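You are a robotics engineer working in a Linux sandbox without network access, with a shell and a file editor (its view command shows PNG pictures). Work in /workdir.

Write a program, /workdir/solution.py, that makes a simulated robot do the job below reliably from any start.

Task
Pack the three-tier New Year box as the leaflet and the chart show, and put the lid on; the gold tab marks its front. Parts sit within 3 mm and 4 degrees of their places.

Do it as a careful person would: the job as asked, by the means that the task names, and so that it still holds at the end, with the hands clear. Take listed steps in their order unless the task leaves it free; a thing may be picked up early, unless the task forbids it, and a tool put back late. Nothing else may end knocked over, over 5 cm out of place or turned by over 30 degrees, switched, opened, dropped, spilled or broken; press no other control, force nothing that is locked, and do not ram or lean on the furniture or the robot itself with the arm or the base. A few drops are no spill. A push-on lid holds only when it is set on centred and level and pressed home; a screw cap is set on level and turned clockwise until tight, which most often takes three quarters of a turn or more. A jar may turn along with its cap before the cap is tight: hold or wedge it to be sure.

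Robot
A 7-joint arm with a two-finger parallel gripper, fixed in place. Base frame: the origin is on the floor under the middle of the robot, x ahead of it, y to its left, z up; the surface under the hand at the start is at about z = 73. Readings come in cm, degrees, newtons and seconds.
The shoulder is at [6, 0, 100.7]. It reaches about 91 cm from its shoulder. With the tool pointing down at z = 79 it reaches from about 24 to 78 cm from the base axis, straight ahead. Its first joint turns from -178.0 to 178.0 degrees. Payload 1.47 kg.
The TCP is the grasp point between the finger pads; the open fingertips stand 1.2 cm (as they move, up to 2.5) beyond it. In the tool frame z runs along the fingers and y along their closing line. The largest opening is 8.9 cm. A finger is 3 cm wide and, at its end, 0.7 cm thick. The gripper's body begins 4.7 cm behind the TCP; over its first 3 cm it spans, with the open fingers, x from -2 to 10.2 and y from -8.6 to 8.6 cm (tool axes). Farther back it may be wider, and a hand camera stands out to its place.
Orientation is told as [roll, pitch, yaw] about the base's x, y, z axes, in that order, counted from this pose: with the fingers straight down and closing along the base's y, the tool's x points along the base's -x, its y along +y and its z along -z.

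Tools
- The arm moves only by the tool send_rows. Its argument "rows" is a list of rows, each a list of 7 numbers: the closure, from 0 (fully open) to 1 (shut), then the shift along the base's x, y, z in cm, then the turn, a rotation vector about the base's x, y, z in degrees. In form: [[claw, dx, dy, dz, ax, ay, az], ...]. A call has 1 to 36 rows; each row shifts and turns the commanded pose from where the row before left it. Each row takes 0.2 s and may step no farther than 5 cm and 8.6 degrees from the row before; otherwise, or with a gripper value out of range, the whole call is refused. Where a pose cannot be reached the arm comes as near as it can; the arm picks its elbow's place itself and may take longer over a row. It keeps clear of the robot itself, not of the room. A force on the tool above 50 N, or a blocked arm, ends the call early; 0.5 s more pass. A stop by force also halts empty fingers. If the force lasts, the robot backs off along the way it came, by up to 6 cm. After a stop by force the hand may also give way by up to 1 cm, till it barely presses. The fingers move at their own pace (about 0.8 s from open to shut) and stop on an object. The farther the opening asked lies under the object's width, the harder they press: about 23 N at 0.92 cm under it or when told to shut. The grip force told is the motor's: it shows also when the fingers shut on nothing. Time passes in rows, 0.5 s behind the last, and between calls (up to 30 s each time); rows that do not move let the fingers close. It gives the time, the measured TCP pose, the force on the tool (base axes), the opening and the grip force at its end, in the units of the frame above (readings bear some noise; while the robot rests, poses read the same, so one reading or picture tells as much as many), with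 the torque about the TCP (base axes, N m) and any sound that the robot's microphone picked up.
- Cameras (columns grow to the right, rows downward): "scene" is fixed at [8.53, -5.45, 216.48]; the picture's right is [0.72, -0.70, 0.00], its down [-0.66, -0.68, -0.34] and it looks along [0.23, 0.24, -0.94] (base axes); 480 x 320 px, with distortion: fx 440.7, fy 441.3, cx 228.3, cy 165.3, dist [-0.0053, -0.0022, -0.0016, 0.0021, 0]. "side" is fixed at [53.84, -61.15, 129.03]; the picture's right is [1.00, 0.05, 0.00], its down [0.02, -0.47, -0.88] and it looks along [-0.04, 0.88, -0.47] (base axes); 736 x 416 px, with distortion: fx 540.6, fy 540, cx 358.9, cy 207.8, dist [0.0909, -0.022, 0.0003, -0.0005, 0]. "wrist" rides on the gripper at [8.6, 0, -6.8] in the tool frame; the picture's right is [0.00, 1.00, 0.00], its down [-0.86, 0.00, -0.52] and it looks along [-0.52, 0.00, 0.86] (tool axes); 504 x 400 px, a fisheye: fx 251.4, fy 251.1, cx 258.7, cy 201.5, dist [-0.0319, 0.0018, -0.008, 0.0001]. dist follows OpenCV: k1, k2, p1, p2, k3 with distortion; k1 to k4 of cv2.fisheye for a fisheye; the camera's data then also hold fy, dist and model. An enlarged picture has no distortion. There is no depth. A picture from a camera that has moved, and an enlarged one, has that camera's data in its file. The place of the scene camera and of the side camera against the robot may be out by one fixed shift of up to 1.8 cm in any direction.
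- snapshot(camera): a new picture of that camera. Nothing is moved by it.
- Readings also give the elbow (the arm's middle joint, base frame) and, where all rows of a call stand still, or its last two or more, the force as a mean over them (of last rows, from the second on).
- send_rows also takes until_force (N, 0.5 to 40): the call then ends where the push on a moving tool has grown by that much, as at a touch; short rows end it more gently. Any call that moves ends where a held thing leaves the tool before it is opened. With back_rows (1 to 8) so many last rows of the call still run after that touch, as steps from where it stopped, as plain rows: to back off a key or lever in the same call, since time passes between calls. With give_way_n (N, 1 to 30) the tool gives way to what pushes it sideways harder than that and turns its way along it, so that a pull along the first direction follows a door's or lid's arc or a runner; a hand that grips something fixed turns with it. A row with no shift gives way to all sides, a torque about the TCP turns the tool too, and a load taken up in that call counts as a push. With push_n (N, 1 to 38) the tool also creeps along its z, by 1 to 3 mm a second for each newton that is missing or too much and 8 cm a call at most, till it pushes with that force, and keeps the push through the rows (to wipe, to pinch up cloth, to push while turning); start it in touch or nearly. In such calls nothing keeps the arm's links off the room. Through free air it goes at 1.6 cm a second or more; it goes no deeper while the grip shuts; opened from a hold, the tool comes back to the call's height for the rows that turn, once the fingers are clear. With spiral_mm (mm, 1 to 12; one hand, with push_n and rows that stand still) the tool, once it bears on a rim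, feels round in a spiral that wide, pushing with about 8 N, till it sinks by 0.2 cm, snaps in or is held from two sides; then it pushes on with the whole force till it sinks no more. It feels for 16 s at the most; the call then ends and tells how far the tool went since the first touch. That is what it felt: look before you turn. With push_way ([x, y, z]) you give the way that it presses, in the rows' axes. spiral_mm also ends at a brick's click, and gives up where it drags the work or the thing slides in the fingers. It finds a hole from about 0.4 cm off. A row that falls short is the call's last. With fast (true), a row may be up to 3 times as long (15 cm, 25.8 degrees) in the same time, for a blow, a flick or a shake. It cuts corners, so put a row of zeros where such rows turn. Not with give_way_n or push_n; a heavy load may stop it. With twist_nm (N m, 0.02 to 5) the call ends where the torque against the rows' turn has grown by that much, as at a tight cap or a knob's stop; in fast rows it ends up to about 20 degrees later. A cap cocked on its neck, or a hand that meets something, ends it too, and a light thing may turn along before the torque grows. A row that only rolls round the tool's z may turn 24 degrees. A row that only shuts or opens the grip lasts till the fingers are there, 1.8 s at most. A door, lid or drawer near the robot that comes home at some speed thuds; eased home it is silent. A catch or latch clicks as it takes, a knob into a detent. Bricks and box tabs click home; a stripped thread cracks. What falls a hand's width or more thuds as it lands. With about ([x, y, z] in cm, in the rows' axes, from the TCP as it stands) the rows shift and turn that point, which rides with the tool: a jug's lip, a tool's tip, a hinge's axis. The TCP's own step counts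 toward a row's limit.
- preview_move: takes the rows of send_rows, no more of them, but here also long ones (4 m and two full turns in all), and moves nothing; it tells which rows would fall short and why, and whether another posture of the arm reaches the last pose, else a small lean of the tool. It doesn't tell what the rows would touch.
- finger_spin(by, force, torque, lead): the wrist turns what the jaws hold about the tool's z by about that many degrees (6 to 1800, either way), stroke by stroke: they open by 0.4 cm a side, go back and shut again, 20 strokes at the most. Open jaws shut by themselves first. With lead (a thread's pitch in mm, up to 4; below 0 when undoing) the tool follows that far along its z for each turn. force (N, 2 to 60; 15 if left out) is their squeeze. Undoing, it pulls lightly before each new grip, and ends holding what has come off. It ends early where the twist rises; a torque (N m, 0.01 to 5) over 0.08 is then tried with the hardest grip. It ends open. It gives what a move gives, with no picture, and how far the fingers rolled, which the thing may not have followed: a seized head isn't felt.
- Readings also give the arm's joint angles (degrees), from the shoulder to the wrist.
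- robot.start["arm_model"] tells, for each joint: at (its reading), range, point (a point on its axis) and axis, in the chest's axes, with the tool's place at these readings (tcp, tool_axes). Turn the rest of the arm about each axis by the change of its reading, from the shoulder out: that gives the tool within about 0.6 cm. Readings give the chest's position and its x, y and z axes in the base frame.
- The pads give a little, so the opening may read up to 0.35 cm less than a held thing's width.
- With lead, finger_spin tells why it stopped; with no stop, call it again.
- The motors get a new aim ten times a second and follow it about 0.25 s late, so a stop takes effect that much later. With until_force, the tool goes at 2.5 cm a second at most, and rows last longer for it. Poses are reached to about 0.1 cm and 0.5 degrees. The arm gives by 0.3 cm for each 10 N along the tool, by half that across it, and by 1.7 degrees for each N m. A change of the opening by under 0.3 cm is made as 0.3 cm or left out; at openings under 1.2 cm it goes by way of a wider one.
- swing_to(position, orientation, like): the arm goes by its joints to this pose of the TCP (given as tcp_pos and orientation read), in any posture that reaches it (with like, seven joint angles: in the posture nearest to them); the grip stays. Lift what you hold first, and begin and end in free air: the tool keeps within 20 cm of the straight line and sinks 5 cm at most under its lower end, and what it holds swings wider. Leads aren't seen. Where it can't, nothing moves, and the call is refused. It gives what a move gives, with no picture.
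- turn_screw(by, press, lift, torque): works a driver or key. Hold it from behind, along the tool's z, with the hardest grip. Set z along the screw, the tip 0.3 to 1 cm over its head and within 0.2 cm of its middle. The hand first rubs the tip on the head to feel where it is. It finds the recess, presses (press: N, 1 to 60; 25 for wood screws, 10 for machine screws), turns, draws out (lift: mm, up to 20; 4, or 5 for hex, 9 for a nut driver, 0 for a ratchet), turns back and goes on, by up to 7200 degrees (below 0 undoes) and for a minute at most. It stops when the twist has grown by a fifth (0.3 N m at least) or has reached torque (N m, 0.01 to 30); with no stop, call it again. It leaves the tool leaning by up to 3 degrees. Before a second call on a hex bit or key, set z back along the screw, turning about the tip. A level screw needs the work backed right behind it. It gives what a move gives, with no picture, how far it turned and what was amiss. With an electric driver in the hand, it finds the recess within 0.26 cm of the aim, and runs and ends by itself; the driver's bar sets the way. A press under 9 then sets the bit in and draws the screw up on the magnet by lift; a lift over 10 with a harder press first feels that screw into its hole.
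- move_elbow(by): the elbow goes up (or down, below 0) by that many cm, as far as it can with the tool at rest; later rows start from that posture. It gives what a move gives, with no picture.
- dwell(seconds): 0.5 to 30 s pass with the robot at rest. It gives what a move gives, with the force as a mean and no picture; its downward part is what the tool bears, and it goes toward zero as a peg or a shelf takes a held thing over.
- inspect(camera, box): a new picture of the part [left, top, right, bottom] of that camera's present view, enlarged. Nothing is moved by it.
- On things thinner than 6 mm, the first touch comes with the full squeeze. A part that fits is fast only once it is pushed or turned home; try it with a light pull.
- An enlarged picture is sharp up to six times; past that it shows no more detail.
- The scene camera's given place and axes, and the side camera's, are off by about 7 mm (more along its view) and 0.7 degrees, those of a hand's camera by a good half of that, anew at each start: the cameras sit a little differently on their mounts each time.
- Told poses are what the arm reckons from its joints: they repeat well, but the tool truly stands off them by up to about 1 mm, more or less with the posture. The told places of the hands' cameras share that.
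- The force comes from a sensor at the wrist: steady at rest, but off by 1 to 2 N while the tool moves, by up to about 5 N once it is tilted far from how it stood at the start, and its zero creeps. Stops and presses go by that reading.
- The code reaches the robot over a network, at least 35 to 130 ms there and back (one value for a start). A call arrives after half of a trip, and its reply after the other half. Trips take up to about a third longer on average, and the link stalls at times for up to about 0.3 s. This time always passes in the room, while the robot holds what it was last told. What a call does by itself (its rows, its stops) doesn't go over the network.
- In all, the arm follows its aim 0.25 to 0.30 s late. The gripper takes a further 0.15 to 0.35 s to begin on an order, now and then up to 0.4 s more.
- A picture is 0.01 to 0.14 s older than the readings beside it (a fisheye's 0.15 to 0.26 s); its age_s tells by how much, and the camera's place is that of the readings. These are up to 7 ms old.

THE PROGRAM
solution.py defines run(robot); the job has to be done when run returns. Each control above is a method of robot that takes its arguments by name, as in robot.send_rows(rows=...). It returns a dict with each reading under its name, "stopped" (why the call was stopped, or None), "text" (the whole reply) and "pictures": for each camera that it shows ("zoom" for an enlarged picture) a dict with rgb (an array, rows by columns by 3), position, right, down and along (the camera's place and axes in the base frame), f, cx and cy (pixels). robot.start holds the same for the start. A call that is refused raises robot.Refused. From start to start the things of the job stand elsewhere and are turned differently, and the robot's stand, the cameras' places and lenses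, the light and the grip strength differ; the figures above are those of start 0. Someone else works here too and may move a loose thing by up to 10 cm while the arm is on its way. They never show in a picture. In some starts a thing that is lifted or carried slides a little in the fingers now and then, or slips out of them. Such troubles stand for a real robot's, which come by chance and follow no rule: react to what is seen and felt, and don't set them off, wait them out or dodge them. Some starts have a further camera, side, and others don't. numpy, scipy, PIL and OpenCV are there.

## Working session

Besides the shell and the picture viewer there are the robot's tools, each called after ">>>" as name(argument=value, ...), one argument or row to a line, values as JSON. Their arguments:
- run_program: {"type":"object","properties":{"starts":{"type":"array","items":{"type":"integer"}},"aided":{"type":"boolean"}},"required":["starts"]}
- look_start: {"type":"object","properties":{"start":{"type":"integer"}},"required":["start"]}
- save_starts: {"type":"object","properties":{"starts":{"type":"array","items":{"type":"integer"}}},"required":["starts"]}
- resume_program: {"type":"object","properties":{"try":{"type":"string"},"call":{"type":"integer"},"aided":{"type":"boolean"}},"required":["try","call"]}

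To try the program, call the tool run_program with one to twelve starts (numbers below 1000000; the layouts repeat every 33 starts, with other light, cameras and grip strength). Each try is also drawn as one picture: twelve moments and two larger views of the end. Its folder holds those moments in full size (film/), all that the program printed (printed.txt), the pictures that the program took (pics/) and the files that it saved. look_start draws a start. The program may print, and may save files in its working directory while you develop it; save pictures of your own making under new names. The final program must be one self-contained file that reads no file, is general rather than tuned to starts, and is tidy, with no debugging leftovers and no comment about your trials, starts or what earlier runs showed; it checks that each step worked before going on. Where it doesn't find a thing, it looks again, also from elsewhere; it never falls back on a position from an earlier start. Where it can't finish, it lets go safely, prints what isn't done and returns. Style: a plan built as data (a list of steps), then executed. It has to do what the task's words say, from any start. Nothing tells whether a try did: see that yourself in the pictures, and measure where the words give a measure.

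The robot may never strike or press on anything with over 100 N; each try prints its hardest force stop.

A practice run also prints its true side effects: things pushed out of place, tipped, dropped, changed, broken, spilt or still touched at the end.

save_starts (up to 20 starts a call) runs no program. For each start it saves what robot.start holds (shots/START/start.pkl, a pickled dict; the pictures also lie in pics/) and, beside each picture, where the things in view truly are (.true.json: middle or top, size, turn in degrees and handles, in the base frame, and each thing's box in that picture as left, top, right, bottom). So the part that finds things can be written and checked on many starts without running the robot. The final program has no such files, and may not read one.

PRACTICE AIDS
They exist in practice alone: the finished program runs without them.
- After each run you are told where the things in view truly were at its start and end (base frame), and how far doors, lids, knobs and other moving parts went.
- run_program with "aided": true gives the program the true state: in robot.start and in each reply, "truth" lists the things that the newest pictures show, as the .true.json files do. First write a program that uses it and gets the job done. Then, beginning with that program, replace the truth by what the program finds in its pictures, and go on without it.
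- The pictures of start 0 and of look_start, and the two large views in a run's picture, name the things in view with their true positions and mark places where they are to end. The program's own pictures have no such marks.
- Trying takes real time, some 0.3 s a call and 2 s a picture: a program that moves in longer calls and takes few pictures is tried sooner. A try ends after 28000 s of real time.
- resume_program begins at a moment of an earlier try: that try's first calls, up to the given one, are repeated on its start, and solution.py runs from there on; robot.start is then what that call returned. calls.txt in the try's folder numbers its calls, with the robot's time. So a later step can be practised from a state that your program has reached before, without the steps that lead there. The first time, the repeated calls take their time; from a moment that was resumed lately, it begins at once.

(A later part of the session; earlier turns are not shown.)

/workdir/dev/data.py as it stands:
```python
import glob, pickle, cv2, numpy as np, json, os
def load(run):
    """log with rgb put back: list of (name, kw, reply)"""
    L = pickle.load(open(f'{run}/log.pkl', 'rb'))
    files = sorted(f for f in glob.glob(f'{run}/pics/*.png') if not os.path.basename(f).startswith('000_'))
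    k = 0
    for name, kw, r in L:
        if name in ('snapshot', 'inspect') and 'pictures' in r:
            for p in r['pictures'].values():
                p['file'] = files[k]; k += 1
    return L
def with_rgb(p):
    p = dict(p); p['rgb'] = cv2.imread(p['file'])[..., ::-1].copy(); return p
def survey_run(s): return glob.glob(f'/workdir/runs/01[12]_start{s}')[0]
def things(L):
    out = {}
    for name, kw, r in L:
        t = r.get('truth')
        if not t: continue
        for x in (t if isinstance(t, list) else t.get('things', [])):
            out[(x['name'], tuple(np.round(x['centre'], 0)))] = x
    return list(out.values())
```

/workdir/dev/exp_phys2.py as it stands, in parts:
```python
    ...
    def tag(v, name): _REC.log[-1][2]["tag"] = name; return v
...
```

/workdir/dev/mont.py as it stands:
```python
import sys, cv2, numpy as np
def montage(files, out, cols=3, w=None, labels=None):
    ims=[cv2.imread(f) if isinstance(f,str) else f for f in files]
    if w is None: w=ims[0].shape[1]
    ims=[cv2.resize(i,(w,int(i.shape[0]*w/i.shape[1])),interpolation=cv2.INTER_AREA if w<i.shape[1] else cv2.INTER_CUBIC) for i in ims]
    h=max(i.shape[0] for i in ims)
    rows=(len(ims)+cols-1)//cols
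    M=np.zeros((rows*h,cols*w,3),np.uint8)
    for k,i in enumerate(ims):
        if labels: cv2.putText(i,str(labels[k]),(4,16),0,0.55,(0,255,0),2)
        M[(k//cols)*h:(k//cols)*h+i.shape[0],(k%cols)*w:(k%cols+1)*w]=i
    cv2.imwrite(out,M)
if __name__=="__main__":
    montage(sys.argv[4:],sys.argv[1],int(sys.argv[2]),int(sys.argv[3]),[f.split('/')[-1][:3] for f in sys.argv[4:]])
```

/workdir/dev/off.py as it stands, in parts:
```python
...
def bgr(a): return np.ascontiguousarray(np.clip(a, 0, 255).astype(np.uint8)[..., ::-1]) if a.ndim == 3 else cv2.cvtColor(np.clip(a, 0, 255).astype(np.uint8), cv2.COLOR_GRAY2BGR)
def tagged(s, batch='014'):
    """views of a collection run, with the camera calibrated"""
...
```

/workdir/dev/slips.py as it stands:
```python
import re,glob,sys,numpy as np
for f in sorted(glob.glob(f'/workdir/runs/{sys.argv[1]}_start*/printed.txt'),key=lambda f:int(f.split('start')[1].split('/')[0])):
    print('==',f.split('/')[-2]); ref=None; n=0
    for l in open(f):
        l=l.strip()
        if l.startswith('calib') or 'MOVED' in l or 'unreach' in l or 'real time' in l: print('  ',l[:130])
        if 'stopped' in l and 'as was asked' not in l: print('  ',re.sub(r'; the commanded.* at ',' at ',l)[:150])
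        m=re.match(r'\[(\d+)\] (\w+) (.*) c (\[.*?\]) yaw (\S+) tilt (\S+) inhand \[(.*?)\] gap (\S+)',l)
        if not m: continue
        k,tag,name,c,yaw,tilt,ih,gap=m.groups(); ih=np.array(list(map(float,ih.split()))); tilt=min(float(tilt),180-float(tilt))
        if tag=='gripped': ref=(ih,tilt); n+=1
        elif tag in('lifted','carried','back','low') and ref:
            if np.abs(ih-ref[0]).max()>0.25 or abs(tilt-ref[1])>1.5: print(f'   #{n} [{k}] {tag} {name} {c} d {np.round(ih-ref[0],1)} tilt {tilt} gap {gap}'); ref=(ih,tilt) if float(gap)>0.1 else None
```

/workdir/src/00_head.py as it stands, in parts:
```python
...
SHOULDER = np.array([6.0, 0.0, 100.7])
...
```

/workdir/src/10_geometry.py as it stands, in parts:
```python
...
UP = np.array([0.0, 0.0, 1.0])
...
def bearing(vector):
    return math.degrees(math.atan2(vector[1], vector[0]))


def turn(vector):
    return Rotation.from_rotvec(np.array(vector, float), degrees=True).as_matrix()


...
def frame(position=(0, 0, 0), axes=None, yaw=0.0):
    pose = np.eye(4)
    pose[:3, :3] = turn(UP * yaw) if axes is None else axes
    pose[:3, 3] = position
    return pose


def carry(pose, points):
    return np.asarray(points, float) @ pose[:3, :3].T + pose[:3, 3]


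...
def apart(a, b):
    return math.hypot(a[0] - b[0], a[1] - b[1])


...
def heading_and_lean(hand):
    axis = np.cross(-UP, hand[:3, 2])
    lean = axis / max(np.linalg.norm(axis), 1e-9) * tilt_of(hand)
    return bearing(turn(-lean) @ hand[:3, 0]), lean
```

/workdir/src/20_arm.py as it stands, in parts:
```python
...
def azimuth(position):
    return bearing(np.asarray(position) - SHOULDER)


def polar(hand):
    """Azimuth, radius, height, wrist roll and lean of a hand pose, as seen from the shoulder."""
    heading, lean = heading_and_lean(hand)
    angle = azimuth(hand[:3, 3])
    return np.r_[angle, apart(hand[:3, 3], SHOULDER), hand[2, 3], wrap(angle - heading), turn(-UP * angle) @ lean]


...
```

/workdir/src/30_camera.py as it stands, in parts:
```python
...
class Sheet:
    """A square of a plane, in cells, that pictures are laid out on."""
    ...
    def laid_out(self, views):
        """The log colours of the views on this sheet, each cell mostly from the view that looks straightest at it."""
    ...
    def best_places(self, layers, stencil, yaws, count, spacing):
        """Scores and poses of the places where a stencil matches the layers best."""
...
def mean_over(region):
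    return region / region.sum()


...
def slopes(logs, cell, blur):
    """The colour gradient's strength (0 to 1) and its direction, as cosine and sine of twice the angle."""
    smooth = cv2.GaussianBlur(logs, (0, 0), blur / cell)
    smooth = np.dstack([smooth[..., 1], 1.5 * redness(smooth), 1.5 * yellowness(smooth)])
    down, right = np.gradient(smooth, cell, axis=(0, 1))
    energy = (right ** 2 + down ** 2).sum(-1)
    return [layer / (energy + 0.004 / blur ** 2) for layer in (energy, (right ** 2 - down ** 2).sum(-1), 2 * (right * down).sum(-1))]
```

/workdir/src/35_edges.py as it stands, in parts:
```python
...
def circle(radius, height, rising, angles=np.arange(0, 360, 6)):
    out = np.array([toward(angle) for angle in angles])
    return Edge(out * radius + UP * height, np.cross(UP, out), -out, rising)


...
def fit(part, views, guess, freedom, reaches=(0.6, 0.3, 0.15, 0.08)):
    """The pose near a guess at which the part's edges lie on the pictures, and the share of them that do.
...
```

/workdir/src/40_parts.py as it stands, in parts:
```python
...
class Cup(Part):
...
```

View /workdir/view/m.png

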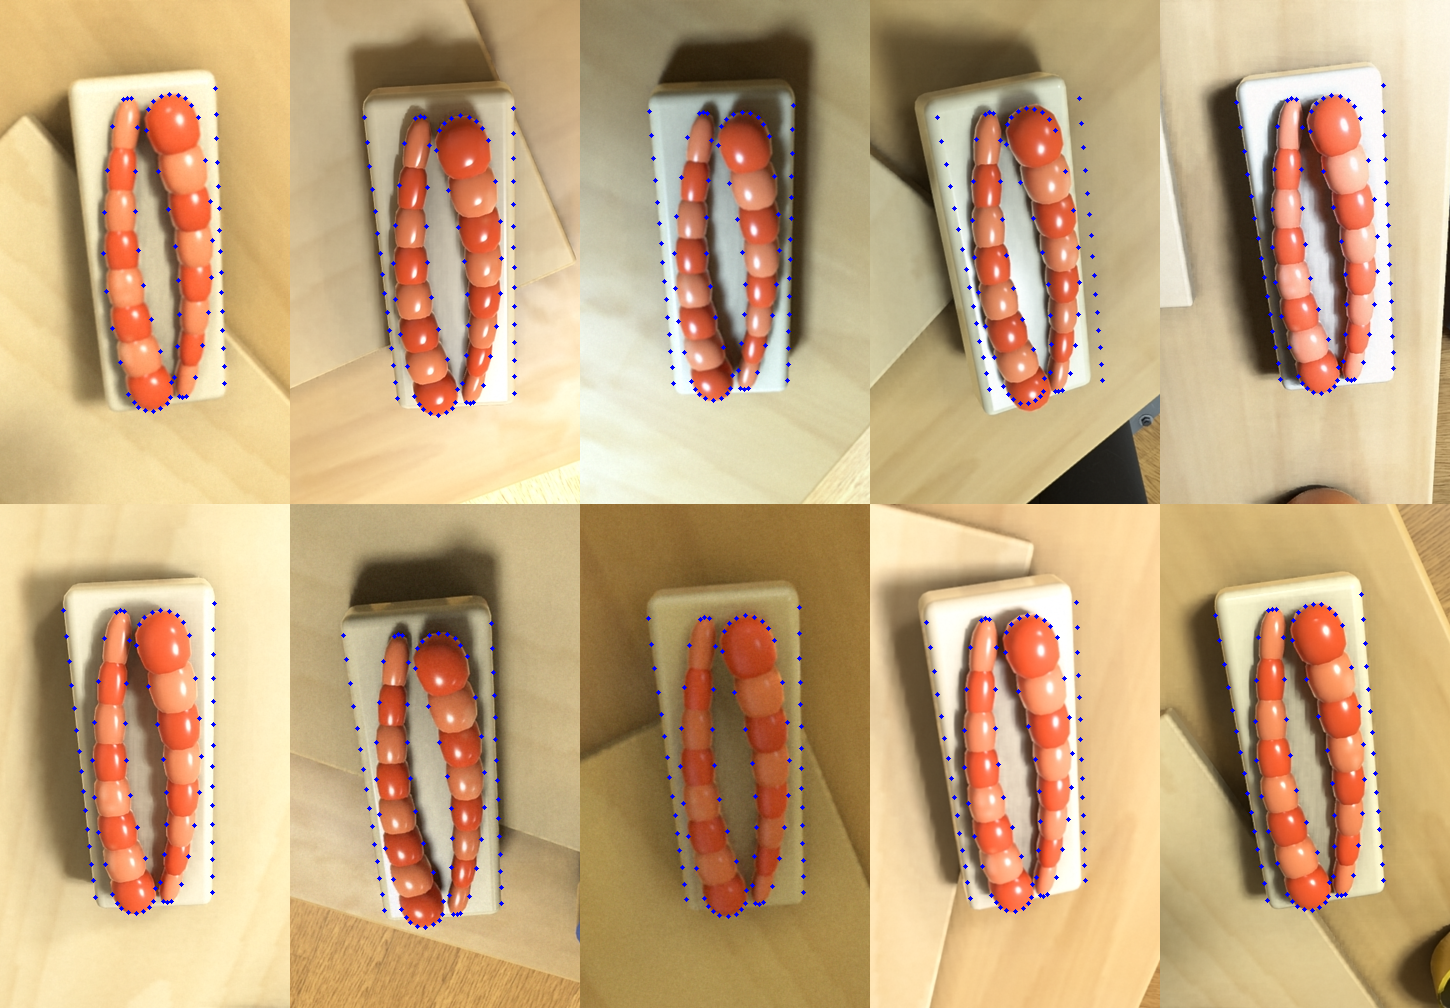

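```bash
cd /workdir/dev && cat > t15.py <<'EOF'
from off import *
Cup.edges=lambda self,eye:[circle(2.3,0,None),circle(2.1,0,None)]
np.set_printoptions(precision=2,suppress=True,linewidth=220)
def rim_stencil(x,y):
    radius, angle = np.hypot(x, y), 2 * np.arctan2(y, x)
    ring = mean_over(np.exp(-((radius - 2.3) / 0.06) ** 2) + 0.7 * np.exp(-((radius - 2.1) / 0.06) ** 2))
    return [ring * np.cos(angle), ring * np.sin(angle)]
for s in map(int,sys.argv[1:]):
    V,L,bot=tagged(s); T=things(L[:30]); print('start',s,V[0].camera.error)
    for t in [x for x in T if 'cup' in x['name'] and x['tilt']<1]:
        vs=[v for v in V if isinstance(v.tag,tuple) and v.tag[1]=='cup' and apart(v.tag[3][:3,3],t['centre'])<2]
        z=round(t['centre'][2]-74.8)+75.65; line=t['name'][:6]+' r%2.0f'%apart(t['centre'],SHOULDER)
        for v in vs:
            sh=Sheet(frame((*t['centre'][:2],z)),4.0,0.06); g=sh.best_places(slopes(sh.laid_out([v]),0.06,0.05)[1:],rim_stencil,[0],1,1)[0][1]
            p,sup=fit(Cup('c',g),[v],g,(0.3,0.3,0,0,0,0),(0.08,0.05)); h=heading_and_lean(v.hand)[0]; d=p[:3,3]-[*t['centre'][:2],z]
            line+=f" | {v.tag[0]} roll {polar(v.hand)[3]:4.0f} hand {(turn(-UP*h)@d)[:2]} world {d[:2]}"
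        print(line)
EOF
python3 t15.py 4 7 10
```

```text
start 4 [ 0.41 -0.16 -0.18 -0.19  0.27  0.77]
taro c r66 | over roll    0 hand [-0.09 -0.25] world [-0.21 -0.17] | near roll  -90 hand [-0.34 -0.06] world [-0.12 -0.32] | near roll   30 hand [-0.1  -0.16] world [-0.18  0.01]
carrot r33 | over roll   -0 hand [-0.25 -0.09] world [-0.25 -0.09] | near roll  -90 hand [-0.23  0.03] world [-0.03 -0.23] | near roll   30 hand [-0.13 -0.17] world [-0.19 -0.08]
lotus  r48 | over roll   -0 hand [-0.1  -0.15] world [-0.14 -0.11]
kelp r r45 | over roll    0 hand [-0.04 -0.17] world [-0.15 -0.08] | near roll  -90 hand [-0.34 -0.1 ] world [-0.2 -0.3] | near roll   30 hand [ 0.   -0.13] world [-0.12 -0.03]
black  r46 | over roll   -0 hand [-0.09 -0.19] world [-0.12 -0.17] | near roll  -90 hand [-0.26 -0.02] world [-0.03 -0.25] | near roll   30 hand [-0.1  -0.12] world [-0.15 -0.03]
chestn r64 | over roll    0 hand [-0.09 -0.29] world [-0.07 -0.29] | near roll  -90 hand [-0.32 -0.07] world [ 0.09 -0.31] | near roll   30 hand [-0.09 -0.19] world [-0.16 -0.13]
start 7 [-0.34  0.25 -0.05  0.18 -0.12  0.31]
taro c r58 | over roll    0 hand [0.03 0.04] world [0.05 0.  ] | near roll  -90 hand [ 0.   -0.07] world [ 0.05 -0.05] | near roll   30 hand [-0.02  0.04] world [0.03 0.03]
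lotus  r48 | over roll   -0 hand [-0.13  0.05] world [-0.08  0.11] | near roll  -90 hand [-0.06 -0.1 ] world [ 0.05 -0.1 ] | near roll   30 hand [0.01 0.  ] world [ 0.01 -0.01]
kelp r r57 | over roll    0 hand [-0.02  0.1 ] world [-0.02  0.1 ] | near roll  -90 hand [ 0.06 -0.06] world [0.06 0.06] | near roll   30 hand [-0.1   0.07] world [-0.05  0.11]
black  r31 | over roll    0 hand [-0.12  0.08] world [-0.1   0.11] | near roll  -90 hand [-0.   -0.08] world [ 0.08 -0.02] | near roll   30 hand [-0.02  0.05] world [0.02 0.05]
chestn r53 | over roll   -0 hand [0.02 0.02] world [0.01 0.02] | near roll  -90 hand [-0.03 -0.1 ] world [ 0.11 -0.01] | near roll   30 hand [0.04 0.02] world [0.04 0.01]
start 10 [-0.51  0.11 -0.31  0.11  0.13 -0.62]
taro c r70 | over roll   -0 hand [0.02 0.01] world [0.01 0.02]
carrot r37 | over roll    0 hand [-0.16  0.05] world [-0.16 -0.05] | near roll  -90 hand [-0.04  0.  ] world [ 0.02 -0.04] | near roll   30 hand [-0.06  0.  ] world [-0.06  0.  ]
lotus  r68 | over roll    0 hand [-0.05  0.  ] world [-0.04 -0.04]
kelp r r78 | over roll   -0 hand [ 0.06 -0.09] world [ 0.06 -0.09]
chestn r46 | over roll    0 hand [-0.18 -0.02] world [-0.18 -0.03] | near roll  -90 hand [-0.07  0.04] world [-0.03 -0.07] | near roll   30 hand [-0.06 -0.02] world [-0.06  0.01]
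```

```bash
cd /workdir/dev && cat > t16.py <<'EOF'
from off import *
ims=[]
for s in (0,8,14):
    V,L,bot=tagged(s)
    O=[v for v in V if isinstance(v.tag,tuple) and v.tag[1]=='rack']
    Z=[v for v in V if v.tag is None and v.bend is None][:4]
    print(s,[v.call for v in O+Z])
    ims+=[bgr(v.rgb) for v in O[-1:]+Z[1:]]
montage(ims,'/workdir/view/m.png',4,390)
EOF
python3 t16.py
```

```text
0 [80, 83, 86, 127, 129, 135, 142]
8 [80, 83, 86, 134, 136, 142, 150]
14 [80, 83, 86, 149, 151, 157, 165]
```

View /workdir/view/m.png

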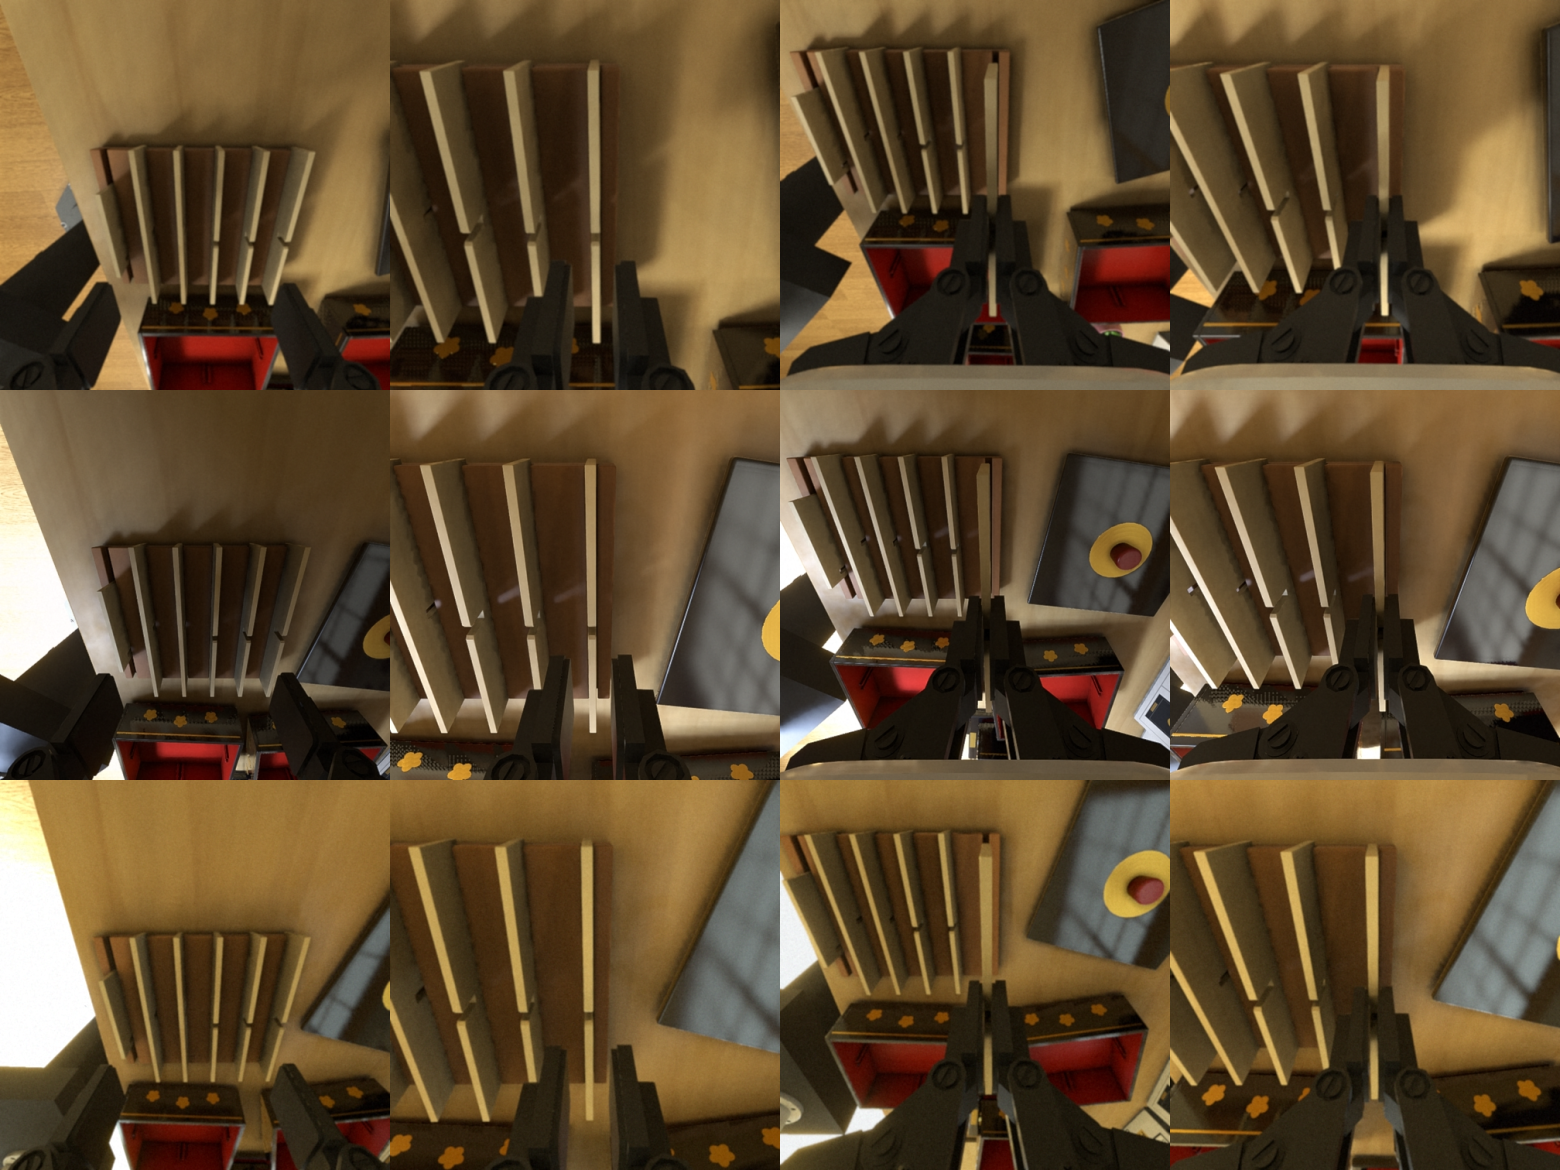

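```bash
cd /workdir/dev && cat > t17.py <<'EOF'
from off import *
D=pickle.load(open('/workdir/view/mos.pkl','rb'))
for s in range(23):
    T=D['a',s][1]; Ld=[t for t in T if t['name']=='long divider']; S=[t for t in T if t['name']=='short divider'][0]; B=[t for t in T if 'footed' in t['name']][0]
    y=np.mean([t['centre'] for t in Ld],0)-S['centre']; F=frame(S['centre'],yaw=bearing(y)-90)
    print(s,'back %.0f'%bearing(y),'yaws',[t['yaw'] for t in Ld],S['yaw'],'x',[round(float(carry(np.linalg.inv(F),t['centre'])[0]),1) for t in Ld],'rack az %.0f r %.0f'%(azimuth(S['centre']),apart(S['centre'],SHOULDER)),'box az %.0f r %.0f yaw %.0f'%(azimuth(B['centre']),apart(B['centre'],SHOULDER),B['yaw']),'tiers r',[round(apart(t['centre'],SHOULDER)) for t in T if t['name']=='lacquer tier'])
for s in (0,5,20):
    L=load(f'/workdir/runs/014_start{s}'); J=np.array([r['joint angles'] for n,k,r in L if 'joint angles' in r]); print(s,J.min(0),J.max(0))
print([ (j['range']) for j in L[0][2]['arm_model']['joints']] if 'joints' in L[0][2]['arm_model'] else L[0][2]['arm_model'])
EOF
python3 t17.py; python3 slips.py 014 | cut -c1-220 | head -30
```

```text
0 back 40 yaws [-49.0, -49.0, -49.0, -49.0, -49.0] -49.0 x [-0.2, -0.1, -0.0, 0.1, 0.2] rack az 90 r 50 box az 39 r 51 yaw 129 tiers r [46, 68]
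1 back -1 yaws [-90.0, -90.0, -90.0, -90.0, -90.0] -90.0 x [-0.1, -0.1, -0.0, 0.0, 0.2] rack az 56 r 50 box az 1 r 45 yaw -86 tiers r [41, 62]
2 back 40 yaws [-48.0, -48.0, -48.0, -48.0, -48.0] -48.0 x [-0.1, -0.1, 0.0, 0.1, 0.2] rack az 93 r 53 box az 46 r 55 yaw -45 tiers r [48, 68]
3 back -5 yaws [-94.0, -94.0, -94.0, -94.0, -94.0] -94.0 x [-0.1, -0.0, -0.0, 0.0, 0.1] rack az 49 r 52 box az 2 r 51 yaw -94 tiers r [46, 64]
4 back 1 yaws [-88.0, -88.0, -88.0, -88.0, -88.0] -88.0 x [-0.1, -0.1, -0.0, 0.1, 0.1] rack az 56 r 52 box az 7 r 49 yaw -88 tiers r [43, 62]
5 back 5 yaws [-84.0, -84.0, -84.0, -84.0, -84.0] -84.0 x [-0.1, -0.1, -0.0, 0.1, 0.2] rack az 54 r 47 box az 2 r 45 yaw -84 tiers r [42, 59]
6 back 39 yaws [-50.0, -50.0, -50.0, -50.0, -50.0] -50.0 x [-0.1, -0.1, -0.0, 0.1, 0.2] rack az 100 r 53 box az 44 r 49 yaw -144 tiers r [44, 61]
7 back -2 yaws [-91.0, -91.0, -91.0, -91.0, -91.0] -91.0 x [-0.1, -0.1, 0.0, 0.1, 0.1] rack az 66 r 61 box az 26 r 35 yaw 105 tiers r [48, 61]
8 back 43 yaws [-45.0, -45.0, -45.0, -45.0, -45.0] -45.0 x [-0.1, -0.0, -0.0, 0.1, 0.1] rack az 94 r 49 box az 39 r 52 yaw -49 tiers r [40, 57]
9 back 3 yaws [-86.0, -86.0, -86.0, -86.0, -86.0] -86.0 x [-0.1, -0.1, -0.0, 0.0, 0.2] rack az 61 r 46 box az 1 r 44 yaw -175 tiers r [37, 53]
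10 back 47 yaws [-42.0, -42.0, -42.0, -42.0, -42.0] -42.0 x [-0.1, -0.1, -0.0, 0.0, 0.2] rack az 94 r 53 box az 46 r 52 yaw -44 tiers r [50, 67]
11 back 53 yaws [-36.0, -36.0, -36.0, -36.0, -36.0] -36.0 x [-0.2, -0.1, 0.0, 0.1, 0.1] rack az 94 r 51 box az 42 r 57 yaw -133 tiers r [38, 64]
12 back -1 yaws [-89.0, -89.0, -89.0, -89.0, -89.0] -89.0 x [-0.2, -0.1, 0.0, 0.1, 0.1] rack az 62 r 62 box az 18 r 37 yaw -97 tiers r [50, 63]
13 back 43 yaws [-45.0, -45.0, -45.0, -45.0, -45.0] -45.0 x [-0.1, -0.1, 0.0, 0.0, 0.1] rack az 95 r 54 box az 45 r 55 yaw -42 tiers r [49, 66]
14 back 2 yaws [-87.0, -87.0, -87.0, -87.0, -87.0] -87.0 x [-0.1, -0.1, 0.0, 0.1, 0.1] rack az 58 r 44 box az -5 r 46 yaw -92 tiers r [34, 53]
15 back 9 yaws [-79.0, -79.0, -79.0, -79.0, -79.0] -79.0 x [-0.1, -0.1, 0.0, 0.0, 0.2] rack az 60 r 61 box az 13 r 50 yaw -93 tiers r [47, 65]
16 back 45 yaws [-44.0, -44.0, -44.0, -44.0, -44.0] -44.0 x [-0.1, -0.1, -0.0, 0.1, 0.1] rack az 94 r 56 box az 45 r 58 yaw 44 tiers r [47, 65]
17 back 6 yaws [-82.0, -82.0, -82.0, -82.0, -82.0] -82.0 x [-0.1, -0.1, -0.0, 0.1, 0.1] rack az 54 r 58 box az 6 r 54 yaw -89 tiers r [48, 65]
18 back 51 yaws [-37.0, -37.0, -37.0, -37.0, -37.0] -37.0 x [-0.2, -0.1, 0.0, 0.1, 0.1] rack az 99 r 51 box az 45 r 49 yaw -45 tiers r [42, 61]
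19 back 5 yaws [-84.0, -84.0, -84.0, -84.0, -84.0] -84.0 x [-0.2, -0.0, 0.0, 0.0, 0.2] rack az 55 r 50 box az 1 r 45 yaw -178 tiers r [40, 63]
20 back -1 yaws [-90.0, -90.0, -90.0, -90.0, -90.0] -90.0 x [-0.1, -0.1, 0.0, 0.1, 0.1] rack az 46 r 39 box az -14 r 45 yaw -88 tiers r [31, 52]
21 back -6 yaws [-95.0, -95.0, -95.0, -95.0, -95.0] -95.0 x [-0.2, -0.1, -0.0, 0.1, 0.2] rack az 63 r 59 box az 14 r 52 yaw -89 tiers r [49, 64]
22 back 41 yaws [-48.0, -48.0, -48.0, -48.0, -48.0] -48.0 x [-0.1, -0.1, 0.0, 0.1, 0.1] rack az 97 r 48 box az 45 r 47 yaw -46 tiers r [43, 62]
0 [ -15.5  -54.1 -104.6   19.   -37.8   23.1 -146.7] [130.8  63.9  26.8 152.7  52.  104.4  83.1]
5 [ -23.2  -56.7 -136.8   24.9  -41.6   31.3 -146.2] [134.7  64.6  37.7 155.8  56.1 101.6 151.9]
20 [ -99.3  -56.9 -106.3   37.9  -43.    22.2 -107.9] [ 79.9  58.2  58.7 167.3  46.7  97.5 150.2]
{'at': [-99.28, -43.26, 58.74, 110.25, 35.97, 94.76, 134.3], 'range': [[-175.0, 175.0], [-116.0, 118.0], [-175.0, 175.0], [-3.0, 181.0], [-175.0, 175.0], [-95.0, 178.0], [-175.0, 175.0]], 'point': [[6.0, 0.0, 0.0], [6.0, 0.0, 0.0], [9.24, 19.82, 21.34], [13.35, 17.13, 23.21], [40.09, -3.75, 32.25], [40.09, -3.75, 32.25], [45.39, -9.18, 22.54]], 'axis': [[0.0, 0.0, 1.0], [0.9869, -0.1613, 0.0], [0.1106, 0.6763, 0.7283], [0.6125, 0.5307, -0.5858], [0.696, -0.7134, 0.0816], [0.7158, 0.6983, -0.0005], [-0.0013, 0.0006, -1.0]], 'slides': [False, False, False, False, False, False, False], 'tcp': [45.37, -9.18, 7.56], 'tool_axes': [[-1.0, 0.0002, 0.0013], [0.0002, 1.0, 0.0006], [-0.0013, 0.0006, -1.0]]}
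== 014_start0
   calib 0.9333333333333333 [-0.16  0.39 -0.09  0.3   0.66  0.22] [44.99 31.9  80.  ] 38.314652115217264
   #4 [213] lifted lotus root cup [37.9, 20.0, 74.8] d [ 0.1  0.  11.8] tilt 0.0 gap 0.0
   real time 374 s, cpu 11 s, 332 calls
== 014_start2
   calib 0.9890202702702703 [ 0.14  0.48 -0.23  0.5   0.38 -0.62] [44.75 39.89 80.  ] 45.5171198560188
   real time 469 s, cpu 12 s, 402 calls
== 014_start4
   calib 0.8907996560619088 [ 0.41 -0.16 -0.18 -0.19  0.27  0.77] [55.28  5.54 80.  ] 1.51749007951325
   #4 [236] lifted taro cup [64.0, -34.7, 75.8] d [-0.2  1.1 10.8] tilt 0.0 gap 3.72
   [238] send_rows stopped: stopped in row 1: the held thing left the tool at [63.15, -33.88, 88.01] F [-0.1, 0.2, -0.8] M [-0.03, -0.03, 0.0]
   [355] send_rows stopped: stopped in row 5: the held thing left the tool at [64.15, 32.91, 87.71] F [0.1, 0.2, -1.3] M [-0.03, 0.0, 0.01]
   #9 [356] lifted lacquer tier [62.6, 25.8, 75.9] d [-0.1 -0.1  8. ] tilt 0.0 gap 0.0
   real time 437 s, cpu 12 s, 389 calls
== 014_start5
   calib 0.9468354430379747 [-0.2   0.07 -0.17 -0.11 -0.04  0.28] [51.28  1.8  80.  ] 5.066240036553667
   real time 479 s, cpu 12 s, 410 calls
== 014_start7
   calib 0.9771766694843618 [-0.34  0.25 -0.05  0.18 -0.12  0.31] [37.34 15.47 80.  ] 14.857086675457785
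   #3 [232] lifted long divider [33.8, 55.4, 84.7] d [-0.   0.   0.5] tilt 0.0 gap 0.4
   real time 507 s, cpu 12 s, 428 calls
== 014_start8
   calib 0.9373956594323873 [-0.63  0.25  0.03  0.28 -0.37  0.17] [46.65 32.42 80.  ] 41.12407871095752
   real time 462 s, cpu 12 s, 391 calls
== 014_start10
   calib 0.35245220282626766 [-0.52  0.07 -0.32 -0.01  0.15 -0.76] [41.77 38.7  80.  ] 43.634905661851754
   MOVED footed bottom tier [42.0, 37.8, 76.5] -> [39.3, 36.3, 76.5] -46.0 0 call 140
   real time 441 s, cpu 12 s, 372 calls
== 014_start13
   calib 0.9475908706677938 [ 0.39  0.1  -0.37  0.33 -0.15  0.16] [45.31 39.76 80.  ] 48.346305153123915
```

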